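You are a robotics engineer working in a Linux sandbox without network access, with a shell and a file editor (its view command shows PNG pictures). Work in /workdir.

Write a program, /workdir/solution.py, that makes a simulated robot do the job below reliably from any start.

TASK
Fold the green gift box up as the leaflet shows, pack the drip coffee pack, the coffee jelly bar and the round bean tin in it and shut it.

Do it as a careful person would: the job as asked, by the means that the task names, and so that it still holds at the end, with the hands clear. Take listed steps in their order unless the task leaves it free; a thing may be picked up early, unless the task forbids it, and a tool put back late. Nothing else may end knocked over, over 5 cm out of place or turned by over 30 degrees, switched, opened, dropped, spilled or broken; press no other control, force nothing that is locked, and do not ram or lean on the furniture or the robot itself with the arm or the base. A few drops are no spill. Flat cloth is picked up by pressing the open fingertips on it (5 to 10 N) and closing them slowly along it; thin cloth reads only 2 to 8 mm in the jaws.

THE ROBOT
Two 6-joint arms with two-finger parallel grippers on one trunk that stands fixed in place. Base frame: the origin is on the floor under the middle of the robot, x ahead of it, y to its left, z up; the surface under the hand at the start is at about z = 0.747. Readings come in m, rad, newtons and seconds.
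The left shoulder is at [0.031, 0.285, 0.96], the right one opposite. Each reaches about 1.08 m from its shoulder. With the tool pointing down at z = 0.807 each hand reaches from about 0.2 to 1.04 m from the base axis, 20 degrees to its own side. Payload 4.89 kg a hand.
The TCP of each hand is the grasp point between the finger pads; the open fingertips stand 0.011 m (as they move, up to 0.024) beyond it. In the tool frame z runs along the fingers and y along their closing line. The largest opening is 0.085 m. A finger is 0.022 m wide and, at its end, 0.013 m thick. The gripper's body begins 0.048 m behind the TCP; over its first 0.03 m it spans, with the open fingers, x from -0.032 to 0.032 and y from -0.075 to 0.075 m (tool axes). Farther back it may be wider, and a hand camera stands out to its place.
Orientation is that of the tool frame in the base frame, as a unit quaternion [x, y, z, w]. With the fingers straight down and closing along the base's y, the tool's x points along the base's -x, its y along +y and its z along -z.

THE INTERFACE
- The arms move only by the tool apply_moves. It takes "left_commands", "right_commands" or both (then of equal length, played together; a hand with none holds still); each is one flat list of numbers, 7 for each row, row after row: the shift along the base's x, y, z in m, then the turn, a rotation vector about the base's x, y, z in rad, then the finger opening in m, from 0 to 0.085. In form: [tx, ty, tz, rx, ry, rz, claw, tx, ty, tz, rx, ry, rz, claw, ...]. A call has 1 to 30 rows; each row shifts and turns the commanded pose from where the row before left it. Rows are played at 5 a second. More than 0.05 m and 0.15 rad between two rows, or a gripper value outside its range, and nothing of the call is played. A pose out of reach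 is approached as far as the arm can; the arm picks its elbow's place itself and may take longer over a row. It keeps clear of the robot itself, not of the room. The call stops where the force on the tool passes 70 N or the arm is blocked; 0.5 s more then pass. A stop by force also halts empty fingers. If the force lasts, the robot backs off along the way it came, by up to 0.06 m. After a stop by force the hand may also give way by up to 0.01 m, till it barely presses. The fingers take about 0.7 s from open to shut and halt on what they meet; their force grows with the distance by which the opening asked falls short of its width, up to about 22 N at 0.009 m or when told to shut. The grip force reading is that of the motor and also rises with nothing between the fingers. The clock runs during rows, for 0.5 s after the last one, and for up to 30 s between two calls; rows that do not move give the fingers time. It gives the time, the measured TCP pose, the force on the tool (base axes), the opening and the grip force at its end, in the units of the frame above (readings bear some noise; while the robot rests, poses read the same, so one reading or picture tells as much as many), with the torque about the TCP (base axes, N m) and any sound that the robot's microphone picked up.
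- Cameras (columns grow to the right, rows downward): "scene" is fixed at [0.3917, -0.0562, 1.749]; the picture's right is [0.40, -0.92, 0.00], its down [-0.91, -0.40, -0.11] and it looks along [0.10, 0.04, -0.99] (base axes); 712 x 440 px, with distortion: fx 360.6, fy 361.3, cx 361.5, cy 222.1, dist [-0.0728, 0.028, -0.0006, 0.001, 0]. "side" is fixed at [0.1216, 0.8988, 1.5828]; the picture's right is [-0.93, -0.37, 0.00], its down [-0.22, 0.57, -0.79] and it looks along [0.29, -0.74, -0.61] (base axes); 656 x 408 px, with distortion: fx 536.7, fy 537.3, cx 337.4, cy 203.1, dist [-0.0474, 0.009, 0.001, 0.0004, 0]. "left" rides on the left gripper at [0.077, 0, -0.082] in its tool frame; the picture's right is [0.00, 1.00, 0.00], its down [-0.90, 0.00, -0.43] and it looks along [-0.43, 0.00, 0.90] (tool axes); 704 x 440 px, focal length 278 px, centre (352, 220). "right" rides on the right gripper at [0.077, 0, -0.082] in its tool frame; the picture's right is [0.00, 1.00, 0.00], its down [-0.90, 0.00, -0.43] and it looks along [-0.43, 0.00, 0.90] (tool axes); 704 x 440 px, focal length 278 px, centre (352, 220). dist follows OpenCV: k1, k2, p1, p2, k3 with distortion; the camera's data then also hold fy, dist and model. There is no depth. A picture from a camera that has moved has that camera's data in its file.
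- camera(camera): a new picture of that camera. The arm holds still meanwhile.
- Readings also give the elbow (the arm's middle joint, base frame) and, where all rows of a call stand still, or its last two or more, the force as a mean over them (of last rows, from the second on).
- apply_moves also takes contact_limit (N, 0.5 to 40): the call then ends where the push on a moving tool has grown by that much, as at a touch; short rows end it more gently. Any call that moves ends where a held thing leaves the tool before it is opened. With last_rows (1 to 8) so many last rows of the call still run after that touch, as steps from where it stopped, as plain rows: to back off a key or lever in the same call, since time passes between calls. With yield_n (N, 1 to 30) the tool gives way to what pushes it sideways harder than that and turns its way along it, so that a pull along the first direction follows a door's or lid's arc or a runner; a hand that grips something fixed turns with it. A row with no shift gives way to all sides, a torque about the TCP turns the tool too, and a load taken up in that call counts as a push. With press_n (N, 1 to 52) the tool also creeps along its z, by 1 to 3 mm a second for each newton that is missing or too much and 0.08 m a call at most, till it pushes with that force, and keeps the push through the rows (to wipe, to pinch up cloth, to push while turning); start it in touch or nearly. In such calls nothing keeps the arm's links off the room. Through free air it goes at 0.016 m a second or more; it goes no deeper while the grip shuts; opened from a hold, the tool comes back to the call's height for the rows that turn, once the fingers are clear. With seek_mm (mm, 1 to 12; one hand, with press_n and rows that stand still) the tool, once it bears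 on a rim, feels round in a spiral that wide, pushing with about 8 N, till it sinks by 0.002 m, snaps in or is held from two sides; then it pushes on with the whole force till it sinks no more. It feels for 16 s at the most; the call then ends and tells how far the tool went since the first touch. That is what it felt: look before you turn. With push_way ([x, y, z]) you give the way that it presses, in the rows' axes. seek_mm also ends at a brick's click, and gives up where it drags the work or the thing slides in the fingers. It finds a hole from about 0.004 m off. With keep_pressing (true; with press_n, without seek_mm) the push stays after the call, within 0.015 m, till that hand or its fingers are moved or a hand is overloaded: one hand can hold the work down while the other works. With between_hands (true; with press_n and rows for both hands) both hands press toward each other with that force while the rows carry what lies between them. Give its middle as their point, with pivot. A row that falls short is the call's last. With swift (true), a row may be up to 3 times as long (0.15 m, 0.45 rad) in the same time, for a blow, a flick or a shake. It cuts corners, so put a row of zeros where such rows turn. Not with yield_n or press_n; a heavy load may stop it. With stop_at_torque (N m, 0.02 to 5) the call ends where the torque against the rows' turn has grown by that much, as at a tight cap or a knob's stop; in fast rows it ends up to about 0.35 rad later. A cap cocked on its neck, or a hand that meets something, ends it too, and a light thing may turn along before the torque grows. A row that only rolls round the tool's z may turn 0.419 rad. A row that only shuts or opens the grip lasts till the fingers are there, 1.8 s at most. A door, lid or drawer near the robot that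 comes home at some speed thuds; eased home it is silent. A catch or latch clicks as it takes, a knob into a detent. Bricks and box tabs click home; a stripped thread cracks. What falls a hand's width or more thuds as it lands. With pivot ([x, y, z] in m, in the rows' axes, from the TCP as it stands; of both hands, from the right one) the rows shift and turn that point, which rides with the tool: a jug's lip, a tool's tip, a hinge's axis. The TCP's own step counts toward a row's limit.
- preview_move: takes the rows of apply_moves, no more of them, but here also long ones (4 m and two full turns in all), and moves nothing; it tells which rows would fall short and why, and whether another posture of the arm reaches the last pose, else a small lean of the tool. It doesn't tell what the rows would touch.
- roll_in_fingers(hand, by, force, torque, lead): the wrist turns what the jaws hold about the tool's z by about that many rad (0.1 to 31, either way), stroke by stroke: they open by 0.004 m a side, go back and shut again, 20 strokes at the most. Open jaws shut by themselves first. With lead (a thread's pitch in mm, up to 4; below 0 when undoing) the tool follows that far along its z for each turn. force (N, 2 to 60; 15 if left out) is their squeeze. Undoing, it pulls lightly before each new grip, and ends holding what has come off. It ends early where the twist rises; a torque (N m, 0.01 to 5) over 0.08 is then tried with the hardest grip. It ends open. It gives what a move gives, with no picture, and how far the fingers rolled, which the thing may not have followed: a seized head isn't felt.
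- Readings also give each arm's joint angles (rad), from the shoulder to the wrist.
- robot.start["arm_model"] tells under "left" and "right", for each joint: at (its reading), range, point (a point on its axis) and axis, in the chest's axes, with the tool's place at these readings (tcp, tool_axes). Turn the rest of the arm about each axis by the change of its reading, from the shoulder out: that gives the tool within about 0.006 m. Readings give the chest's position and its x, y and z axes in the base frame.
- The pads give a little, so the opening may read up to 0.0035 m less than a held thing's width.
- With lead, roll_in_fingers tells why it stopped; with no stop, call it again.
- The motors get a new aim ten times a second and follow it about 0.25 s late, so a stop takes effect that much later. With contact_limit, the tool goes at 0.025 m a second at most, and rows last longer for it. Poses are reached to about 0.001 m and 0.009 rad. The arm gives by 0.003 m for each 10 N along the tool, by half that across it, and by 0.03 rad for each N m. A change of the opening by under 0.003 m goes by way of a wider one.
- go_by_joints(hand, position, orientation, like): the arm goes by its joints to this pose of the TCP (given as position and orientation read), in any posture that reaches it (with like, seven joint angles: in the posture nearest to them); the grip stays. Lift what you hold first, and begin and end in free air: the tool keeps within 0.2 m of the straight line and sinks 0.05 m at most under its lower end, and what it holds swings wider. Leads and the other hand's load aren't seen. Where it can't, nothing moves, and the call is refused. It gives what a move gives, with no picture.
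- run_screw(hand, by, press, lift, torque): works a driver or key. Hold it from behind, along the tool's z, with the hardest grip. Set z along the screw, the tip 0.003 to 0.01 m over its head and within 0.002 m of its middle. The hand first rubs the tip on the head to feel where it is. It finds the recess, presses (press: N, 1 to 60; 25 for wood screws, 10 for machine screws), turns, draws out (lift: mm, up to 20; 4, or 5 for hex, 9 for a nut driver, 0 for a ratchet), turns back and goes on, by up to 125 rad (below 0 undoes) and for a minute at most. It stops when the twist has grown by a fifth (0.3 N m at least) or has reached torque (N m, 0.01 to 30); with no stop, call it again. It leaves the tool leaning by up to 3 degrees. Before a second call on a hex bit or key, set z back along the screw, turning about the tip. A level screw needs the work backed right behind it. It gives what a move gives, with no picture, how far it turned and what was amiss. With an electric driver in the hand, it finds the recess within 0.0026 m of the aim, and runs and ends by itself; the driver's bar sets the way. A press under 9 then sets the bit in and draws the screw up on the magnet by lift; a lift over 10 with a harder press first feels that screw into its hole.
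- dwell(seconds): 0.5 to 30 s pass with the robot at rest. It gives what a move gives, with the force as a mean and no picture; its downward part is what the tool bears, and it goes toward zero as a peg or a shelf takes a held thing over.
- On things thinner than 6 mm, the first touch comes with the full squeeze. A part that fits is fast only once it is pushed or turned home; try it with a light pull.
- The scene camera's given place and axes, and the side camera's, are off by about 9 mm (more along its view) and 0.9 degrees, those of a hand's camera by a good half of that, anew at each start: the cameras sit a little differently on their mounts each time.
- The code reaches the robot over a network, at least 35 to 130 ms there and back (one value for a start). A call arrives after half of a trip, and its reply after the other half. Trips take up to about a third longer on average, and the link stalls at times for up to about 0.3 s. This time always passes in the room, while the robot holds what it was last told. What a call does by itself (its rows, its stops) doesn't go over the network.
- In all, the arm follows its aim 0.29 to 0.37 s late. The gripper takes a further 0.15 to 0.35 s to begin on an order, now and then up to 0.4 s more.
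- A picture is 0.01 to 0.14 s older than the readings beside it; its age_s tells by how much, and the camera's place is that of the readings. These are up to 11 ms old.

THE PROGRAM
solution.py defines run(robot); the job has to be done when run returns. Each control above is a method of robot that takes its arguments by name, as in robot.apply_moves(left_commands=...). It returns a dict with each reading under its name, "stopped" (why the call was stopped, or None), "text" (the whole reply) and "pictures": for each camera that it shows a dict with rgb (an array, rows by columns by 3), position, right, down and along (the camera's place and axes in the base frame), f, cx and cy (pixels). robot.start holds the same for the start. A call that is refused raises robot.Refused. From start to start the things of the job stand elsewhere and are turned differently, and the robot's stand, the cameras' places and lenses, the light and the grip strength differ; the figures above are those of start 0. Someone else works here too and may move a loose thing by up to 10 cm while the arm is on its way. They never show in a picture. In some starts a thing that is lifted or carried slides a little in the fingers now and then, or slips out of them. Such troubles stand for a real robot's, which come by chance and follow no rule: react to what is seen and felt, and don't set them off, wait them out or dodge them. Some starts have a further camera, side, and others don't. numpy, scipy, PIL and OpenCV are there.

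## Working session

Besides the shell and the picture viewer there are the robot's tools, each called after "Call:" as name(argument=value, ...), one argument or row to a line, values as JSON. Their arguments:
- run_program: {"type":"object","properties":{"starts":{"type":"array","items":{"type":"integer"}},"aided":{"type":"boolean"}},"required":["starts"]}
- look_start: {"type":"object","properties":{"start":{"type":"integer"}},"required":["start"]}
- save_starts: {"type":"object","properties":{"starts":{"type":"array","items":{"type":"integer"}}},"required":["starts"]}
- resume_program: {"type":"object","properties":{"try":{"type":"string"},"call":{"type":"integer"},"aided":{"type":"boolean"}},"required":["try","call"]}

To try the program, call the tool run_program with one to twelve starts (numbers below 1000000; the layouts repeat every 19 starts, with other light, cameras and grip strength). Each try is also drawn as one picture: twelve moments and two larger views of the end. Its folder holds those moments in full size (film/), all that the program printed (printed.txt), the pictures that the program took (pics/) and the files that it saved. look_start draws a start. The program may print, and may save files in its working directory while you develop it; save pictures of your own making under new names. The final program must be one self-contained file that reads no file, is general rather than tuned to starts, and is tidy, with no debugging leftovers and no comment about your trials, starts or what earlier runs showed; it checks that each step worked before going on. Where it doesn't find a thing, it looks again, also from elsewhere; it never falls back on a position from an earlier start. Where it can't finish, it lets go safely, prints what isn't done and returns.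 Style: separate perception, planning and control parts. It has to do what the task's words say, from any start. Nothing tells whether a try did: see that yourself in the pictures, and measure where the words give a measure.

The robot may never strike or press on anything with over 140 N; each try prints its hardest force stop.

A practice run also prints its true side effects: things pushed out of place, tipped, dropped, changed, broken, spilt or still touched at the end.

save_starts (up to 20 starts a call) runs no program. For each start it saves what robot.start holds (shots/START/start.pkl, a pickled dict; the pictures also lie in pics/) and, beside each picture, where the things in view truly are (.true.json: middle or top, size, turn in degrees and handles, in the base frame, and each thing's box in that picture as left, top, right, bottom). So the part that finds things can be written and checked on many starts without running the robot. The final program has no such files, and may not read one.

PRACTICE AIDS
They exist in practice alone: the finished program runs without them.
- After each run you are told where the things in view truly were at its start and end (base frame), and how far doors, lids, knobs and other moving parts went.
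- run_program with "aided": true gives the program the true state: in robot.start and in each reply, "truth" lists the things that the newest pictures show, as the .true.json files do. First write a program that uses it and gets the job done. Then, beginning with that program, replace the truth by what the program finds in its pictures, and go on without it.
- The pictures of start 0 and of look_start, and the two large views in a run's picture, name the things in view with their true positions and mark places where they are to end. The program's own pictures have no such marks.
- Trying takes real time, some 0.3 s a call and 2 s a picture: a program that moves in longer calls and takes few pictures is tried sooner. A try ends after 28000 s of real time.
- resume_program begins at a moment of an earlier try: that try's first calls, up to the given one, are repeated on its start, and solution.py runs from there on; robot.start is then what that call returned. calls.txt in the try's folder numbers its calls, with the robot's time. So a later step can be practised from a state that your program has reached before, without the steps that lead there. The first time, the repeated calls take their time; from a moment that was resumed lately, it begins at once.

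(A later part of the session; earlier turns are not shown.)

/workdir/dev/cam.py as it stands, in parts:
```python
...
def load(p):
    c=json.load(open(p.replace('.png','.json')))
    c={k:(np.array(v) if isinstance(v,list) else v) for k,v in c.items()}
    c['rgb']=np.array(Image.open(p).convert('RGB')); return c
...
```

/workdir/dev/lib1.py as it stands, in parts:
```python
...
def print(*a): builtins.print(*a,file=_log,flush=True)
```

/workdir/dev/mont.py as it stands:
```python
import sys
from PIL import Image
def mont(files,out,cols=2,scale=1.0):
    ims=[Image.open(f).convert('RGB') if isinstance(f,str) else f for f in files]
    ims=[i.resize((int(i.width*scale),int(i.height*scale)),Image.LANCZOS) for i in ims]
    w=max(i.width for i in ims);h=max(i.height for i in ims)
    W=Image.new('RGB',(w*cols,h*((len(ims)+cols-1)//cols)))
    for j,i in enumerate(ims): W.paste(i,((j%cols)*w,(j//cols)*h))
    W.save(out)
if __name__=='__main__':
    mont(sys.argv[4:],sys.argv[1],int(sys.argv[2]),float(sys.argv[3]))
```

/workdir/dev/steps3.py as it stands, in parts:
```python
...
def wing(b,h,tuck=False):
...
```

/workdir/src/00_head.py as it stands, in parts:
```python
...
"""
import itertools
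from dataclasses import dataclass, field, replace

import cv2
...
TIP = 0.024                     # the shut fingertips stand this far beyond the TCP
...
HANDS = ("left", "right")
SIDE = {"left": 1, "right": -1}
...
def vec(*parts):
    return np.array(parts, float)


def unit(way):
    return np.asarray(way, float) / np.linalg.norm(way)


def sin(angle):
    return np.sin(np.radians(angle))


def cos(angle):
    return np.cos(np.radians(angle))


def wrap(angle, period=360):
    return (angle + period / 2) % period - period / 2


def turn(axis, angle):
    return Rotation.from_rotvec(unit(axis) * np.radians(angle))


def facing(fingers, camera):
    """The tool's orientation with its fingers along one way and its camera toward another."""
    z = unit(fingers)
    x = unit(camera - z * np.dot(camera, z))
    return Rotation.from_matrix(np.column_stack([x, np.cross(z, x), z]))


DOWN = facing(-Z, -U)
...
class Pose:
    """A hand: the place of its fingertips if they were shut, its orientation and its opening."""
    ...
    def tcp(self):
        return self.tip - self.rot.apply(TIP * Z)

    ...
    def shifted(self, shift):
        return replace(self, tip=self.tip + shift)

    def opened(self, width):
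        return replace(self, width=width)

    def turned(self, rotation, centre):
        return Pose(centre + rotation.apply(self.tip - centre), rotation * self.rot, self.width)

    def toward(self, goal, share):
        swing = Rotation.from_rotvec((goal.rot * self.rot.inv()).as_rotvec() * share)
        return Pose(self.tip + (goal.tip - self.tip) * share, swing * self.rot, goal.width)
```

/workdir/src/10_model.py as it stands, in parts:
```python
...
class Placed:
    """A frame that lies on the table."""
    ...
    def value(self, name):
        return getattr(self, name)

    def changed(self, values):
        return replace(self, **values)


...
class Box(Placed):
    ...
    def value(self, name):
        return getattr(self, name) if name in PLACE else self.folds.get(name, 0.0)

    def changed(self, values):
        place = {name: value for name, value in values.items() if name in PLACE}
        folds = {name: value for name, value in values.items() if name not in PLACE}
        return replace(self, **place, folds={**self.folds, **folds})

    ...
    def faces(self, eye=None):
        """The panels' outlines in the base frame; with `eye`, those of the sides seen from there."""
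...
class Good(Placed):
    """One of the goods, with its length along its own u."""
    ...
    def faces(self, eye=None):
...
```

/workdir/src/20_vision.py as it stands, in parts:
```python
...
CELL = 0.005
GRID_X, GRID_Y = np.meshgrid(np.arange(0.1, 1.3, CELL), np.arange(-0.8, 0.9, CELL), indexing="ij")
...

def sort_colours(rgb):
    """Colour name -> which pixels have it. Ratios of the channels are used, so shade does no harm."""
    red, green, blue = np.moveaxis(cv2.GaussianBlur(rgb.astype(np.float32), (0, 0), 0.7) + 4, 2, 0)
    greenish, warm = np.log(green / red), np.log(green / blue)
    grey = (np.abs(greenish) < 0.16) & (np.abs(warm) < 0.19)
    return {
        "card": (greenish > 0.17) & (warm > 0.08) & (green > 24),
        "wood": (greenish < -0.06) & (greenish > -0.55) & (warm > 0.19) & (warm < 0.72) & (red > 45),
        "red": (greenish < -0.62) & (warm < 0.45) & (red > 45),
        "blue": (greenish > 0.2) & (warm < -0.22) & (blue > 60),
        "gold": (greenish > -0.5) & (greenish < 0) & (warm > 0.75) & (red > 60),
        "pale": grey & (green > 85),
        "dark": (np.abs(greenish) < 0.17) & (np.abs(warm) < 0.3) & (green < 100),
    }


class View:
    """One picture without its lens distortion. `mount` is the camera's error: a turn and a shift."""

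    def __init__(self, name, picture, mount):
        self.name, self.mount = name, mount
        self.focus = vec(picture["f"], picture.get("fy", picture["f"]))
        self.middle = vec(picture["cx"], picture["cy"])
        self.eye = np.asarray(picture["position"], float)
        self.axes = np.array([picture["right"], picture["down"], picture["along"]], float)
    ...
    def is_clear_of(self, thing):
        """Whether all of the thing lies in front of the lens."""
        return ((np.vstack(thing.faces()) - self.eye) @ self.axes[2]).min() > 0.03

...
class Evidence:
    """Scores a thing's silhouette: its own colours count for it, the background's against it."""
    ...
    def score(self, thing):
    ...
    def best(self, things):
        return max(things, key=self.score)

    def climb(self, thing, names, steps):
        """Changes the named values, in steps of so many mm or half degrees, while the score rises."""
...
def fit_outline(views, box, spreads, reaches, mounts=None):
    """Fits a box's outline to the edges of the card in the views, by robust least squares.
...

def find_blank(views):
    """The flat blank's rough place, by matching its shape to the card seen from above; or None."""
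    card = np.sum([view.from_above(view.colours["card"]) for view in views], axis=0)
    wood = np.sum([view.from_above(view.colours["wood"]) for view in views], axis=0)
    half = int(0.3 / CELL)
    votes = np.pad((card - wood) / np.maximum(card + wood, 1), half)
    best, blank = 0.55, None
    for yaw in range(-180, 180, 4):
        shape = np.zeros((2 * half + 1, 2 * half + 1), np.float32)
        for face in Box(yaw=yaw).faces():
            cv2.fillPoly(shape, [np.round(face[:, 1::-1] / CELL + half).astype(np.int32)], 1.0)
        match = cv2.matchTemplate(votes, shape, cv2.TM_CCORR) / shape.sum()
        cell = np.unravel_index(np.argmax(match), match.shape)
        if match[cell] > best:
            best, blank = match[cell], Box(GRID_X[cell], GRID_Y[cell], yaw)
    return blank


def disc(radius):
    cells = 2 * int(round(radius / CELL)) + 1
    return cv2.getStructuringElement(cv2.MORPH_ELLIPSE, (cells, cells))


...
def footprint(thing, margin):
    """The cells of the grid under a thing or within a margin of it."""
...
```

View /workdir/dev/m.png

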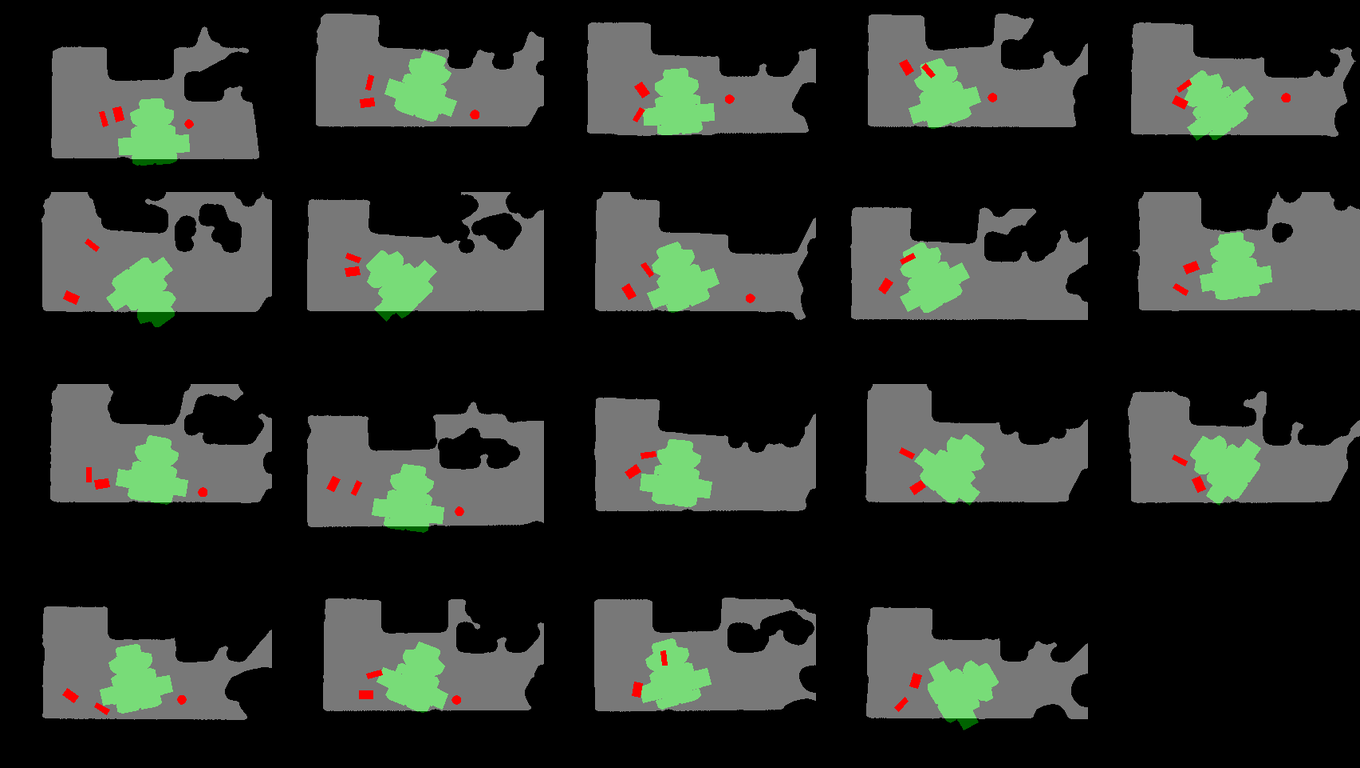

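View /workdir/dev/m2.png

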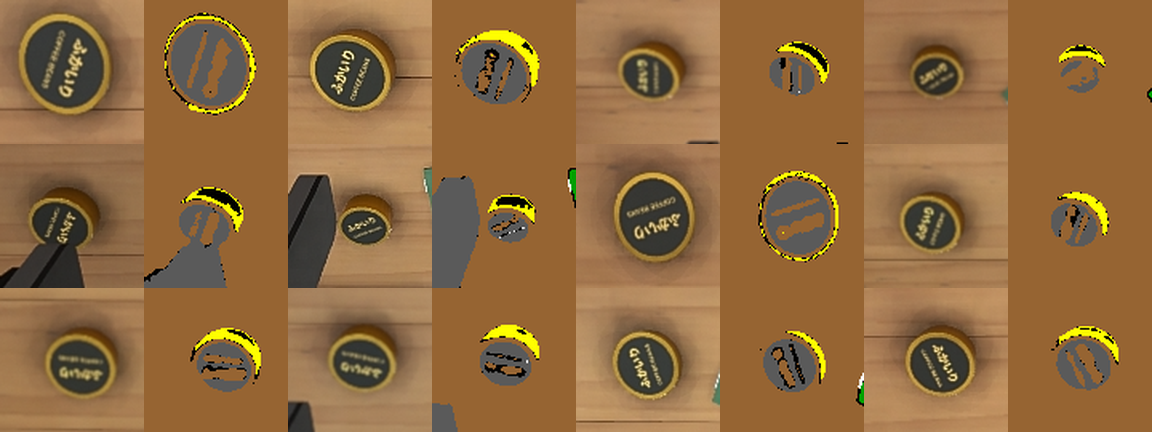

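```bash
cd /workdir; python3 - <<'E'
import re
p='src/20_vision.py'; s=open(p).read()
a=s.index('def sort_colours'); b=s.index('class View')
s=s[:a]+'''def sort_colours(rgb):
    """Colour name -> which pixels have it. Ratios of the channels are used, so shade does no harm."""
    red, green, blue = np.moveaxis(cv2.GaussianBlur(rgb.astype(np.float32), (0, 0), 0.7) + 4, 2, 0)
    greenish, warm = np.log(green / red), np.log(green / blue)
    dark = (np.abs(greenish) < 0.15) & (np.abs(warm) < 0.35) & (green < 100)
    dark = cv2.morphologyEx(dark.astype(np.uint8), cv2.MORPH_CLOSE, np.ones((7, 7))) > 0
    return {
        "card": (greenish > 0.17) & (warm > 0.08) & (green > 24),
        "wood": (greenish < -0.06) & (greenish > -0.55) & (warm > 0.19) & (warm < 0.68) & (red > 45) & ~dark,
        "red": (greenish < -0.62) & (warm < 0.45) & (red > 45),
        "blue": (greenish > 0.2) & (warm < -0.22) & (blue > 60),
        "gold": (greenish > -0.62) & (greenish < 0) & (warm > 0.68) & (red > 60),
        "pale": (np.abs(greenish) < 0.16) & (np.abs(warm) < 0.19) & (green > 85),
        "dark": dark,
    }


'''+s[b:]
s=s.replace('''def find_blank(views):''','''def fit_box(views, box, unsure, far=False):
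    """The box fitted near its expected state. The `unsure` folds are tried at all their angles; with `far`
    so is a wide area round it. Returns what fit_outline returns."""
    views = [view for view in views if view.is_clear_of(box)]
    evidence, expected = Evidence(views, ("card",), ("wood",)), box
    if far:
        shifts = np.arange(-0.125, 0.13, 0.025)
        box = evidence.best(replace(box, x=box.x + x, y=box.y + y) for x in shifts for y in shifts)
        box = evidence.best(replace(box, yaw=box.yaw + yaw) for yaw in range(-60, 61, 10))
    for steps in ((8, 4), (4, 2)):
        box = evidence.climb(box, PLACE, steps)
        for name in unsure:
            trials = [box.changed({name: angle}) for angle in (expected.value(name), *range(0, 101, 5))]
            box = max(trials, key=lambda trial: evidence.score(trial) - abs(trial.value(name) - expected.value(name)))
    spreads = {"x": 0.01, "y": 0.01, "yaw": 3.0}
    spreads.update({name: 5.0 if name in unsure else 2.0 for name in PANELS if name != "floor"})
    return fit_outline(views, box, spreads, (6, 4, 3, 2))


def find_blank(views):''')
s+='''class Eyes:
    """The cameras, and what has been learnt of how they sit on their mounts."""

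    def __init__(self, robot):
        self.robot = robot
        self.mounts = {name: np.zeros(6) for name in robot.start["pictures"]}

    def first_views(self):
        return [View(name, picture, self.mounts[name]) for name, picture in self.robot.start["pictures"].items()]

    def views(self, *cameras):
        return [View(name, self.robot.camera(camera=name)["pictures"][name], self.mounts[name])
                for name in cameras or ("scene", *HANDS)]

    def calibrate(self, views):
        """Fits the mounts and the flat blank together. Returns the blank, or None if they do not agree."""
        blank = find_blank(views)
        if blank is None:
            return None
        for mount in self.mounts.values():
            mount[:] = 0
        spreads = {"x": 0.03, "y": 0.03, "yaw": 5.0}
        blank, agreement, _ = fit_outline(views, blank, spreads, (14, 10, 8, 5, 3, 2, 2), self.mounts)
        return blank if agreement > 0.85 else None


'''
open(p,'w').write(s)
E
python3 dev/t_shots.py | cut -d'|' -f4 | tr '\n' ';'; python3 - <<'E'
import pickle
for s in range(19):
    st=pickle.load(open(f'/workdir/shots/{s}/start.pkl','rb')); print(st['chest position'],end=' ')
print(st['arm_model']['left'])
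E
grep -h "" runs/034_start15/log.txt | sed 's/left /L/g; s/right /R/g; s/ wall=/=/g; s/  */ /g; s/\[ /[/g; s/ \]/]/g' | grep -v hardest | cut -c1-130; head -5 runs/034_start15/calls.txt | cut -c1-200; grep -l preview runs/*/calls.txt
```

```text
 -2,-3,0 q0.70 1.4 1.6s; -2,-2,0 q0.51 1.4 1.6s; 3,2,0 q0.56 1.3 1.6s; -4,-3,0 q0.72 1.3 1.5s; -4,-2,0 q0.65 1.3 1.5s; 5,6,0 q0.46 1.4 1.9s; -3,0,0 q0.44 1.3 2.0s; -4,2,0 q0.58 1.4 1.5s; -5,-1,0 q0.53 1.4 1.7s; 3,3,0 q0.44 1.3 1.7s; 2,1,0 q0.72 1.4 1.6s; 3,1,0 q0.62 1.3 1.7s; -6,0,0 q0.52 1.3 1.7s; 2,3,0 q0.52 1.4 1.5s; -6,4,0 q0.48 1.3 1.7s; -5,4,0 q0.65 1.3 1.7s; -3,-1,0 q0.77 1.3 1.7s; -1,3,0 q0.55 1.4 1.7s; -2,2,0 q0.59 1.5 1.6s;[0.0003, -0.0002, 0.9601] [0.0001, 0.0001, 0.9601] [-0.0003, 0.0001, 0.9601] [-0.0001, 0.0001, 0.96] [-0.0001, -0.0001, 0.9601] [0.0001, 0.0001, 0.9599] [-0.0, 0.0001, 0.9599] [0.0, -0.0, 0.96] [0.0001, 0.0001, 0.9598] [0.0, 0.0, 0.9599] [0.0001, 0.0002, 0.9601] [-0.0001, -0.0, 0.9598] [0.0002, 0.0001, 0.9601] [0.0002, 0.0001, 0.9599] [-0.0002, 0.0001, 0.9601] [0.0, 0.0001, 0.96] [-0.0001, -0.0001, 0.9601] [-0.0002, -0.0002, 0.9599] [-0.0, -0.0, 0.9601] {'at': [-0.1042, 0.22009, 0.0, 1.63817, 1.85843, 1.57045, -0.10367], 'range': [[-2.96706, 2.96706], [-1.65806, 1.95477], [0.0, 0.0], [0.03491, 2.86234], [-1.15192, 4.76475], [-2.96706, 2.96706], [-3.05433, 3.05433]], 'point': [[0.06, 0.42, 0.0], [0.0744, 0.2827, 0.0], [0.0744, 0.2827, 0.0], [0.153, 0.4227, 0.4147], [0.5269, 0.4618, 0.3036], [0.5401, 0.3355, 0.3036], [0.6396, 0.3458, 0.2036]], 'axis': [[0.0, 0.0, -1.0], [-0.104, 0.9946, 0.0], [0.0, 0.0, 0.0], [-0.104, 0.9946, 0.0], [0.104, -0.9946, 0.0], [0.9946, 0.104, 0.0001], [-0.0002, 0.0003, 1.0]], 'slides': [False, False, False, False, False, False, False], 'tcp': [0.6396, 0.3458, 0.0615], 'tool_axes':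 [[-1.0, -0.0006, -0.0002], [-0.0006, 1.0, -0.0003], [0.0002, -0.0003, -1.0]]}
59 411 L e[0 0 1] F[0 2 0] R e[0 0 1] F[0 -2 0] y -78.0 0 lid=-0 tf=0 llw=93 rlw=93
one 417 L e[1 -1 1] F[0 1 0] R e[1 0 0] F[0 -1 0] y -78.0 0 lid=31 tf=0 llw=86 rlw=93
[0.0022 0.0006 0.]
[-0.037 0.0827 0.0716]
prop 423 L e[0 0 0] F[-2 -1 11] R e[1 0 0] F[1 0 0] y -78.0 0 lid=31 tf=0 llw=86 rlw=93
35 424 L e[-1 0 0] F[-2 -2 9] R e[1 0 3] F[1 1 3] y -78.0 1 lid=36 tf=0 llw=87 rlw=92
none 428 L e[0 0 0] F[-1 -1 10] R e[0 1 0] F[0 0 0] y -78.0 0 bw=90 lid=34 tf=0 llw=87 rlw=87
50 434 L e[0 0 0] F[1 0 9] R e[0 1 2] F[1 1 2] y -80.0 0 bw=90 lid=35 tf=52 llw=87 rlw=87
90 435 L e[0 0 0] F[-2 -1 10] R e[0 1 2] F[1 0 2] y -80.0 0 bw=90 lid=35 tf=92 llw=87 rlw=87
135 444 L e[0 0 0] F[-1 -1 10] R e[0 0 1] F[-1 -1 1] y -80.0 0 bw=90 lid=35 tf=134 llw=87 rlw=87
95 445 L e[0 0 0] F[0 0 10] R e[0 0 1] F[0 0 1] y -80.0 0 bw=90 lid=34 tf=100 llw=87 rlw=87
noprop 448 L e[0 0 0] F[1 0 0] R e[1 1 1] F[-1 1 0] y -80.0 0 bw=89 lid=34 tf=100 llw=87 rlw=87
40,105 450 R e[1 1 1] F[-1 0 1] y -81.0 0 bw=89 lid=41 tf=100 llw=88 rlw=88
46,112 452 R e[1 1 1] F[0 0 1] y -81.0 0 bw=89 lid=47 tf=107 llw=88 rlw=88
52,116 454 R e[1 1 1] F[2 0 1] y -80.0 0 bw=89 lid=53 tf=109 llw=88 rlw=88
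58,114 456 R e[0 1 2] F[1 1 1] y -80.0 0 bw=89 lid=58 tf=108 llw=88 rlw=88
64,108 458 R e[1 0 1] F[1 0 1] y -80.0 0 bw=89 lid=64 tf=103 llw=88 rlw=88
68,102 459 R e[1 1 1] F[0 1 1] y -80.0 0 bw=89 lid=68 tf=102 llw=89 rlw=89
off 462 R e[1 1 1] F[0 0 0] y -80.0 0 bw=89 lid=68 tf=102 llw=89 rlw=89
down 478 R e[0 0 0] F[-1 -1 8] y -80.0 0 bw=89 lid=93 tf=87 llw=89 rlw=89
free 482 L e[0 0 0] F[0 -1 1] R e[-1 1 0] F[1 -1 0] y -80.0 0 bw=89 lid=93 tf=87 llw=89 rlw=89
free 492 L e[0 0 0] F[0 1 0] R e[-1 1 0] F[0 1 0] y -80.0 0 bw=89 lid=93 tf=87 llw=89 rlw=89
1 0.1 s camera
2 2.2 s apply_moves
3 4.5 s apply_moves
4 5.4 s apply_moves
5 7.2 s apply_moves
runs/035_start5/calls.txt
```

```bash
cd /workdir; cat runs/035_start5/solution.py | head -30; cat runs/035_start5/log.txt | cut -c1-400 | head -20
```

```text
exec(open('/workdir/dev/steps4.py').read())
def prev(b,h,p):
    a=b.cmd[h]; r=b.robot.preview_move(**{h+'_commands':[float(x) for x in [*(p.tcp-a.tcp),*(p.rot*a.rot.inv()).as_rotvec(),0.085]]}); return r['text']
def run(robot):
    b=Bot(robot); W=Box((0,0),0)
    print(prev(b,'left',pad(W,(0.27,0.1,-0.02),Rv(V,-20)*Rv(U,-30)*frame((0,0,-1),(0,-1,0)),0.085,-U))[:400])
    for x in(0.25,0.27,0.30):
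      for y in(0.0,0.1,0.2):
        o=[]
        for fw,sd,cx in((20,0,-1),(20,30,-1),(20,30,1),(20,15,1),(30,30,-1),(30,45,-1)):
            t=prev(b,'left',pad(W,(x,y,-0.02),Rv(V,-fw)*Rv(U,-sd)*frame((0,0,-1),(0,cx,0)),0.085,-U)); o.append('X' if 'short' in t and 'no row' not in t.lower() else '.')
        print(x,y,o)
    go(b,'right',pad(W,(0.5,-0.3,0.25),D,0.0)); h='left'
    for u,f,rot in((0.0,4,50),(0.088,3,50),(0.088,10,50),(0.175,5,50)):
        B=tb(b); G=Box(B.p(u,0,0),0); r0=Rv(Z,25)*D
        go(b,h,[pad(G,(0,0,0.1),r0,0.085),pad(G,(0,0,0.015),r0,0.085)]); go(b,h,pad(G,(0,0,0.004),r0,0.085),v=0.05)
        go(b,h,b.cmd[h],hold=5,press_n=f); y0=b.truth['floor']['yaw']
        go(b,h,b.cmd[h].turn([0,0,-rad(rot)]),om=0.35,hold=2,press_n=f); snap(b,'scene'); print(u,f,y0,b.truth['floor']['yaw'],b.force(h),b.r[h+'_moment'],b.truth['floor']['centre'])
        release(b,h)
    B=tb(b); G=Box(B.p(0.04,0,0),0)
    go(b,h,[pad(G,(0,0,0.05),D,0.085),pad(G,(0,0,0.015),D,0.085)]); go(b,h,pad(G,(0,0,0.004),D,0.085),v=0.05); go(b,h,b.cmd[h],hold=5,press_n=8)
    go(b,h,b.cmd[h].sh([0,0.06,0]),v=0.05,press_n=8); snap(b,'scene'); print(b.force(h),B.c,b.truth['floor']['centre'],b.truth['floor']['yaw']); release(b,h)
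left hand would fall short: row 1 (row 1: the arm would meet the robot's body; short by 0.082 m and 0.314 rad; no clear posture reaches the last pose from here; it does with the tool turned by [-0.209, -0.157, 0.017] rad about the base axes)
0.25 0.0 ['.', '.', '.', '.', '.', 'X']
0.25 0.1 ['.', 'X', 'X', '.', 'X', 'X']
0.25 0.2 ['X', 'X', 'X', 'X', 'X', 'X']
0.27 0.0 ['.', '.', '.', '.', '.', 'X']
0.27 0.1 ['.', 'X', 'X', '.', 'X', 'X']
0.27 0.2 ['X', 'X', 'X', 'X', 'X', 'X']
0.3 0.0 ['.', '.', '.', '.', '.', 'X']
0.3 0.1 ['.', '.', '.', '.', 'X', 'X']
0.3 0.2 ['.', 'X', 'X', 'X', 'X', 'X']
0.0 4 125.0 125.0 [-2.5  0.   6. ] [0.02, -0.01, 0.04] [0.719, 0.025, 0.748]
0.088 3 125.0 124.0 [0.5 0.4 3.1] [0.02, 0.0, 0.05] [0.721, 0.025, 0.748]
0.088 10 124.0 122.0 [ 2.1 -1.8  9.6] [-0.08, 0.04, 0.24] [0.721, 0.023, 0.748]
0.175 5 122.0 122.0 [ 0.6 -1.1  4.6] [0.02, -0.01, 0.08] [0.722, 0.022, 0.748]
[-0.7 -1.2  9.6] [0.722 0.022 0.747] [0.723, 0.051, 0.748] 122.0
```

```bash
cd /workdir/src
cat > 30_plan.py <<'E'
# ======================================================================================
# Planning: where things go, and the poses of the hands for each fold
# ======================================================================================

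WIDE = 0.085
ARM_ROOT = vec(0.06, 0.42, 0.96)        # the left arm's first axis at shoulder height
ARM_REACH, WRIST = 0.90, 0.266          # from there to the wrist, and from the wrist to the fingertips
FINGERS = np.array([(x, side * y, -z) for x in (-0.011, 0.011) for side in (-1, 1)
                    for y, z in ((0.0065, 0), (0.013, 0.008), (0.013, 0.04))])
UPRIGHT = 89.0                          # the back wall while the lid is worked


def leaning(hand, out=0.0, back=0.0, roll=0.0):
    """Fingers down, with the hand leaning to its own side and to -u. A roll of 90 has the camera outside."""
    return turn(V, -back) * turn(U, -SIDE[hand] * out) * turn(Z, -SIDE[hand] * roll) * DOWN


def standoff(rot, normal):
    """How far the shut fingertips stay from a panel's middle plane when they touch it on the side `normal`."""
    return float((rot.apply(FINGERS) @ -normal).max()) + HALF_CARD


def within_reach(hand, pose):
    """The pose, leaning toward the shoulder about its fingertips as far as the arm's length asks."""
    root = ARM_ROOT * vec(1, SIDE[hand], 1)
    for lean in range(0, 31, 2):
        trial = pose.turned(turn(np.cross(Z, root - pose.tip), lean), pose.tip)
        if np.linalg.norm(trial.tip - trial.rot.apply(Z) * WRIST - root) < ARM_REACH:
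            break
    return trial


def lookout(place, hand, aside=0.24, ahead=0.0, height=0.27, heading=0.0):
    """A hand clear of the work, with its camera on it."""
    frame = Placed(place.x, place.y)
    return within_reach(hand, frame.hand((ahead, SIDE[hand] * aside, height), turn(Z, heading) * DOWN, WIDE))


# ---- Room on the table

class Layout:
    """The free table top, and where the box and the goods should go on it."""

    def __init__(self, table, blank):
        self.table = table
        band = table[:, np.abs(GRID_Y[0] - blank.y) < 0.25].mean(axis=1)
        self.near = float(GRID_X[np.argmax(band > 0.5), 0])
        self.blocked = cv2.dilate((~table & (GRID_X > self.near + 0.06)).astype(np.uint8), disc(0.03)) > 0

    def room_for(self, box, wishes):
        """The box, shifted to lie on the free table and near the wished-for places (place, weight)."""
        half = int(0.3 / CELL)
        shape = stencil(box, half)
        trouble = np.pad(self.blocked + 0.1 * (GRID_X < self.near - 0.03), half).astype(np.float32)
        cost = cv2.matchTemplate(trouble, shape, cv2.TM_CCORR) * CELL ** 2 * 10
        for place, weight in wishes:
            cost += weight * ((GRID_X - place.x) ** 2 + (GRID_Y - place.y) ** 2)
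        cell = np.unravel_index(np.argmin(cost), cost.shape)
        return replace(box, x=float(GRID_X[cell]), y=float(GRID_Y[cell]))

    def folding_place(self, box):
        """Square to the robot, near the table's edge, where both hands reach round the open blank."""
        wish = Placed(float(np.clip(0.56, self.near + 0.07, self.near + 0.11)), 0.07)
        return self.room_for(replace(box, yaw=0.0), [(wish, 1.0)])

    def packing_place(self, box):
        """Far enough from the robot's body for hands that lean toward it."""
        return replace(box, x=max(box.x, 0.54), yaw=0.0)

    def route(self, box, goal):
        """The places through which the blank slides and turns to a goal."""
        span, stops = wrap(goal.yaw - box.yaw), [box]
        count = int(abs(span) / 12) + 1
        for step in range(count):
            stop = replace(box, yaw=box.yaw + span * step / count)
            stops.append(self.room_for(stop, [(goal, 1.0), (stops[-1], 0.5 if step else 2.0)]))
        return stops + [replace(goal, yaw=box.yaw + span)]

    def keep_clear(self, blank):
        """The cells that the blank and the fingers will pass over."""
        goal = self.folding_place(blank)
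        zone = np.any([footprint(stop, 0.03) for stop in self.route(blank, goal)], axis=0)
        return zone | ((np.abs(GRID_X - goal.x) < 0.11) & (np.abs(GRID_Y - goal.y) < 0.285))

    def parking_place(self, good, others, zone):
        """The nearest free place for a good outside the zone, with its length along x."""
        taken = np.any([cv2.dilate(zone.astype(np.uint8), disc(0.06)) > 0,
                        cv2.dilate(self.blocked.astype(np.uint8), disc(0.05)) > 0,
                        *[footprint(other, 0.075) for other in others]], axis=0)
        free = ~taken & (GRID_X > max(self.near + 0.07, 0.38)) & (np.hypot(GRID_X, GRID_Y) < 0.97)
        cost = np.where(free, np.hypot(GRID_X - good.x, GRID_Y - good.y), np.inf)
        cell = np.unravel_index(np.argmin(cost), cost.shape)
        return replace(good, x=float(GRID_X[cell]), y=float(GRID_Y[cell]), yaw=0.0) if free.any() else None


# ---- The front and the back wall

LIFT_V = 0.035                          # beside the notch in the front wall's edge


def floor_hold(box, hand, v):
    """A fingertip on the floor, in line with the other hand's push on the front wall and leaning away from it."""
    away = unit(box.way(0.6, 0, 0) + SIDE[hand] * V)
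    rot = turn(np.cross(Z, away), 32) * DOWN
    return Pose(box.point(0.032, v, HALF_CARD + standoff(rot, Z)), rot)


def edge_finger(box, v, u, z, back=0.0):
    """The shut fingers in front of the front wall, with their leading edge at (u, z)."""
    rot = turn(V, -back) * DOWN
    return box.hand(vec(u, v, z) + rot.apply(0.011 * U), rot)


def edge_ramp(box, v):
    """Pushes against the flat wall's edge and rises with it. The finger gains a little on the edge's arc all the
    way, so the lightly held blank slides and the push that carries the edge up by friction never slackens."""
    length = FRONT_U - FLOOR_U
    return [edge_finger(box, v, 0.004 + 0.3 * z - FLOOR_U - np.sqrt(length ** 2 - z ** 2), z)
            for z in np.linspace(0.002, 0.042, 6)]


def wall_push(box, v):
    """From under the lifted edge until the front wall is past upright."""
    arc = ((0.075, 4, 0), (0.064, 4, 0), (0.057, 12, 3), (0.057, 25, 7), (0.057, 38, 11), (0.055, 52, 15),
           (0.048, 68, 15), (0.045, 85, 15), (0.045, 100, 15))
    return [edge_finger(box, v, -FLOOR_U - radius * cos(angle), radius * sin(angle), back)
            for radius, angle, back in arc]


def front_grip(box, hand, wall, floor=0.0, width=0.0, height=0.03, out=30, roll=-90):
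    """The fingers astride the front wall, which is folded by `wall` on a floor tipped up by `floor`."""
    radius = 2 * FLOOR_U + 0.002 * min(1, floor / 30)
    crease = vec(FLOOR_U - radius * cos(floor), SIDE[hand] * 0.035, radius * sin(floor) + HALF_CARD)
    tilt = floor + wall - 90
    return box.hand(crease + turn(V, tilt).apply(Z) * height, leaning(hand, out, -tilt, roll), width)


def carried(pose, start, stop):
    """The pose of a hand that holds a thing, once the thing has gone from one place to another."""
    return pose.turned(turn(Z, stop.yaw - start.yaw), start.centre).shifted(stop.centre - start.centre)


def lid_hold(box, hand):
    rot = leaning(hand, 45, -12, -90)
    return box.hand((0.215, SIDE[hand] * 0.055, 0.0095), rot)


def floor_flip(box, hand):
    """Carries the floor over the back crease. The hand stays nearly upright, the front wall giving way."""
    return [front_grip(box, hand, max(90 - floor, 110 - floor if floor > 120 else -10), floor)
            for floor in (0, 10, 20, 30, 45, 60, 75, 90, 105, 120, 130, 136)]


# ---- The ears and the side walls

def ear_sweep(box, hand, wall):
    """A finger that sweeps one wall's ear from flat to well past its fold. The back ear is met with the hand
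    rolled, to stay clear of the lid's wing."""
    s, end = SIDE[hand], 1 if wall == "back" else -1
    if wall == "front":
        stages = [(angle, 15, 0, 0, 0.024) for angle in (-25, 0, 22, 45, 67, 90, 112, 135)]
    else:
        stages = [(-15, 43, 0, 90, 0.04), (0, 40, 0, 90, 0.034), (22, 40, 5, 75, 0.026), (45, 38, 12, 50, 0.022),
                  (67, 32, 20, 25, 0.022), (90, 25, 25, 5, 0.022), (112, 18, 25, 0, 0.022), (135, 15, 25, 0, 0.022)]
    fold = box.value(wall)
    upward, inward = vec(end * cos(fold), 0, sin(fold)), vec(-end * sin(fold), 0, cos(fold))
    poses = []
    for angle, out, back, roll, height in stages:
        rot = leaning(hand, out, back, roll)
        along, behind = s * V * cos(angle) + inward * sin(angle), s * V * sin(angle) - inward * cos(angle)
        point = vec(end * FLOOR_U, s * EAR_V, HALF_CARD) + upward * height + along * 0.036
        poses.append(box.hand(point + behind * standoff(rot, behind), rot))
    return poses


def strip_finger(box, hand, radius, angle, out=45):
    """A finger under a side strip, on an arc about its crease."""
    rot = leaning(hand, out, 0, -90)
    return box.hand(vec(0, SIDE[hand] * (FLOOR_V + radius * cos(angle)), radius * sin(angle)) - rot.apply(0.011 * U), rot)


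def ear_press(box, hand, u, z):
    """The open fingers over the top edges of the two ears of one side."""
    return box.hand((u, SIDE[hand] * 0.093, z), leaning(hand, 12, 0, 90), 0.068)


def roll_finger(box, hand, v, z, width=0.042):
    """The open hand that rolls a side strip over the ears, by the place of its inner finger."""
    return box.hand((-0.006, SIDE[hand] * v, z), leaning(hand, 0, 8), width, finger=-SIDE[hand] * V)


def rim_press(box, hand, z):
    return box.hand((0, SIDE[hand] * 0.088, z), leaning(hand, 15, 12))


# ---- The goods

SLOTS = {DRIP: (0.015, 0.050), JELLY: (-0.03, -0.060), TIN: (-0.01, -0.01)}   # v when set down, and at the end


def good_grip(good, hand, height=0.0, heading=0.0):
    """The fingers across a good, `height` over the grasp; of the headings that fit, the one nearest `heading`."""
    kind = good.kind
    yaw = heading if kind.is_round else heading + wrap(good.yaw - heading, 180)
    depth = 0.011 if kind.is_round else 0.015
    pose = Placed(good.x, good.y, yaw).hand((0, 0, kind.height - depth + height), DOWN, kind.width)
    return within_reach(hand, pose)


def in_box(box, kind, v):
    return Good(*box.point(0, v, 0)[:2], box.yaw, kind)


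def good_push(box, kind, start, end):
    """A finger that goes down behind a good in the box and slides it from one v to another."""
    behind = np.sign(start - end)
    first, last = (v + behind * (kind.width / 2 + 0.013) for v in (start, end))
    return [box.hand((0, v, z), DOWN) for v, z in ((first + behind * 0.004, 0.045), (first + behind * 0.004, 0.006),
                                                   (last, 0.006), (last + behind * 0.003, 0.006),
                                                   (last + behind * 0.003, 0.05))]


# ---- The lid

def with_lid(box, shut, **folds):
    """The box with its lid `shut` degrees past upright."""
    return box.changed({"back": UPRIGHT, "lid": shut + 90 - UPRIGHT, **folds})


def wing_fork(box, hand, wing, width, beyond=0.009):
    """The fingers astride a wing from the lid's far end."""
    s = SIDE[hand]
    rot, shift = box.changed({f"{hand} wing": wing}).frames()[f"{hand} wing"]
    fingers = facing(vec(-cos(5), -s * sin(5), 0), s * V)
    return box.hand(rot @ vec(0.190 + beyond, s * 0.1155, 0) + shift, Rotation.from_matrix(rot) * fingers, width)


def wing_prop(box, hand, aside=0.0, above=0.0):
    """A fingertip on a side wall's top, under the wing's edge: it keeps the lid from sinking."""
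    rot = leaning(hand, 50)
    return box.hand(vec(-0.037, SIDE[hand] * (0.088 + aside), 0.0675 + above) - rot.apply(SIDE[hand] * 0.0065 * V), rot)


def tuck_finger(box, hand, tuck, radius=0.04, back=20, gap=0.0):
    """The front finger of the open hand on the outside of the tuck flap."""
    rot = leaning(hand, 10, back, 90)
    flap, shift = box.changed({"tuck": tuck}).frames()["tuck"]
    outside, closing = -flap[:, 2], rot.apply(V)
    corner = min(0, -np.sign(closing @ U) * 0.0065 * closing @ outside) - 0.011 * abs(rot.apply(U) @ outside)
    point = flap @ vec(TUCK_U + radius, SIDE[hand] * 0.01, 0) + shift + outside * (HALF_CARD + gap - corner)
    return box.hand(point, rot, 0.05, finger=-U)


def lid_corner(box, hand, tuck):
    """One fingertip on the lid and one on the tuck flap: the opening sets the flap's angle."""
    frames = box.changed({"tuck": tuck}).frames()
    on_tuck, on_lid = (frames[name][0] @ vec(TUCK_U + u, 0, -HALF_CARD) + frames[name][1]
                       for name, u in (("tuck", 0.036), ("lid", -0.036)))
    fingers = np.cross(V, on_lid - on_tuck)
    return box.hand((on_tuck + on_lid) / 2, facing(fingers, SIDE[hand] * V), float(np.linalg.norm(on_lid - on_tuck)))


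def lid_press(box, hand, z):
    return box.hand((-0.03, 0, z), leaning(hand, 10, 10))


E
cat > 40_control.py <<'E'
# ======================================================================================
# Control
# ======================================================================================

ROW_TIME, MOST_ROWS = 0.2, 30


class Mishap(Exception):
    """A move, a grip or a look did not go as planned; the step may be tried again."""


class Unfinished(Exception):
    """The job cannot go on."""


class Arms:
    """Moves the hands through poses, and keeps track of what they were last told and what they felt."""

    def __init__(self, robot):
        self.robot, self.reading, self.clicks = robot, robot.start, 0
        self.aim = {hand: self.measured(hand).opened(min(WIDE, self.width(hand))) for hand in HANDS}

    def measured(self, hand):
        rot = Rotation.from_quat(self.reading[f"{hand}_orientation"])
        return Pose(np.array(self.reading[f"{hand}_position"]) + rot.apply(TIP * Z), rot, self.width(hand))

    def width(self, hand):
        return max(0.0, float(self.reading[f"{hand}_width"]))

    def call(self, control, **arguments):
        try:
            self.reading = getattr(self.robot, control)(**arguments)
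        except self.robot.Refused as refusal:
            raise Mishap(f"{control} was refused: {refusal}") from refusal
        self.clicks += sum(line.count("click") for line in self.reading["text"].splitlines() if "heard" in line)

    def rows(self, paths, speed, spin):
        """The paths cut into rows of poses, in step with each other and led by the present aims."""
        rows = [{hand: self.aim[hand] for hand in paths}]
        for goals in zip(*paths.values()):
            starts, goals = rows[-1], dict(zip(paths, goals))
            time = max(max(np.linalg.norm(goals[hand].tip - starts[hand].tip) / speed,
                           np.degrees((goals[hand].rot * starts[hand].rot.inv()).magnitude()) / spin) for hand in paths)
            count = max(1, int(np.ceil(time / ROW_TIME - 1e-6)))
            rows += [{hand: starts[hand].toward(goals[hand], (i + 1) / count) for hand in paths} for i in range(count)]
        return rows

    def play(self, rows, options):
        commands = {f"{hand}_commands": [float(number) for last, row in zip(rows, rows[1:]) for number in (
            *(row[hand].tcp - last[hand].tcp), *(row[hand].rot * last[hand].rot.inv()).as_rotvec(), row[hand].width)]
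            for hand in rows[0]}
        self.call("apply_moves", **commands, **options)
        stopped, fell_short = self.reading["stopped"], "out of reach" in self.reading["text"]
        for hand, pose in rows[-1].items():
            on_course = not (stopped or fell_short or "press_n" in options)
            self.aim[hand] = pose if on_course else self.measured(hand).opened(pose.width)
        if fell_short and any(np.linalg.norm(pose.tcp - self.aim[hand].tcp) > 0.004 for hand, pose in rows[-1].items()):
            raise Mishap("a pose was out of reach")
        return stopped

    def move(self, paths, speed=0.22, spin=40, rest=0, carrying=False, **options):
        """Moves the hands, each to a pose or through a list of poses. Returns whether a touch ended the move."""
        paths = {hand: path if isinstance(path, list) else [path] for hand, path in paths.items()}
        rows = self.rows({hand: path + path[-1:] * rest for hand, path in paths.items()}, speed, spin)
        while len(rows) > 1:
            stopped = self.play(rows[:MOST_ROWS + 1], options)
            if not stopped:
                rows = rows[MOST_ROWS:]
            elif "as much as was asked" in stopped:
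                return True
            elif "left the tool" in stopped and not carrying:
                # Card that slides out from between the fingers ends the call too: go on with the rest.
                played = int(re.search(r"row (\d+)", stopped).group(1))
                rest_of_rows = rows[min(played + 1, len(rows) - 1):]
                rows = self.rows({hand: [row[hand] for row in rest_of_rows] for hand in paths}, speed, spin)
            else:
                raise Mishap(stopped.split(";")[0])
        return False

    def go(self, hand, path, **how):
        return self.move({hand: path}, **how)

    def shift(self, hand, shift, **how):
        return self.go(hand, self.aim[hand].shifted(shift), **how)

    def grip(self, hand, width, **how):
        self.go(hand, self.aim[hand].opened(width), rest=3, **how)

    def wait(self, seconds):
        self.call("dwell", seconds=seconds)

    def press(self, hand, force, keep=False, rest=6):
        """Presses straight down from where the hand is."""
        self.go(hand, self.aim[hand], rest=rest, press_n=force, push_way=[0, 0, -1], keep_pressing=keep)

    def hold_down(self, hand, pose, force):
        """Sets a fingertip down from just above a pose and keeps it pressing."""
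        self.go(hand, pose.shifted(0.012 * Z))
        self.go(hand, pose.shifted(0.002 * Z), speed=0.05)
        self.press(hand, force, keep=True)

    def lift_off(self, hand, shift=0.03 * Z):
        """Ends a press. The push lingers in the robot's own aim, so that is set anew in free air."""
        self.shift(hand, shift)
        pose = self.measured(hand).opened(self.aim[hand].width)
        self.call("go_by_joints", hand=hand, position=pose.tcp.tolist(), orientation=pose.rot.as_quat().tolist(),
                  like=list(self.reading[f"{hand}_joint angles"]))
        self.aim[hand] = pose


E
python3 - <<'E'
p='/workdir/src/20_vision.py'; s=open(p).read()
s=s.replace('''        shape = np.zeros((2 * half + 1, 2 * half + 1), np.float32)
        for face in Box(yaw=yaw).faces():
            cv2.fillPoly(shape, [np.round(face[:, 1::-1] / CELL + half).astype(np.int32)], 1.0)
''','''        shape = stencil(Box(yaw=yaw), half)
''')
s=s.replace('''def find_blank(views):''','''def stencil(box, half):
    """The box's shape from above on a small grid, with its origin `half` cells from each border."""
    shape = np.zeros((2 * half + 1, 2 * half + 1), np.float32)
    for face in box.faces():
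        cv2.fillPoly(shape, [np.round((face - box.centre)[:, 1::-1] / CELL + half).astype(np.int32)], 1.0)
    return shape


def find_blank(views):''')
open(p,'w').write(s)
p='/workdir/src/00_head.py'; s=open(p).read()
s=s.replace('import itertools\n','import itertools\nimport re\n'); open(p,'w').write(s)
E
```

```text
(no output)
```

```bash
cd /workdir; ls -la src
cat src/00_head.py src/10_model.py src/20_vision.py src/30_plan.py src/40_control.py > /tmp/all.py; python3 -c "exec(open('/tmp/all.py').read()); print('ok')"
```

```text
total 64
drwxr-xr-x 2 agent agent  4096 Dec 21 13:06 .
drwxr-xr-x 8 agent agent  4096 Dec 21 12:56 ..
-rw-r--r-- 1 agent agent  2814 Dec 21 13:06 00_head.py
-rw-r--r-- 1 agent agent  6663 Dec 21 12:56 10_model.py
-rw-r--r-- 1 agent agent 16542 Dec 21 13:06 20_vision.py
-rw-r--r-- 1 agent agent 12778 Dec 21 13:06 30_plan.py
-rw-r--r-- 1 agent agent  5422 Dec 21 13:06 40_control.py
ok
```

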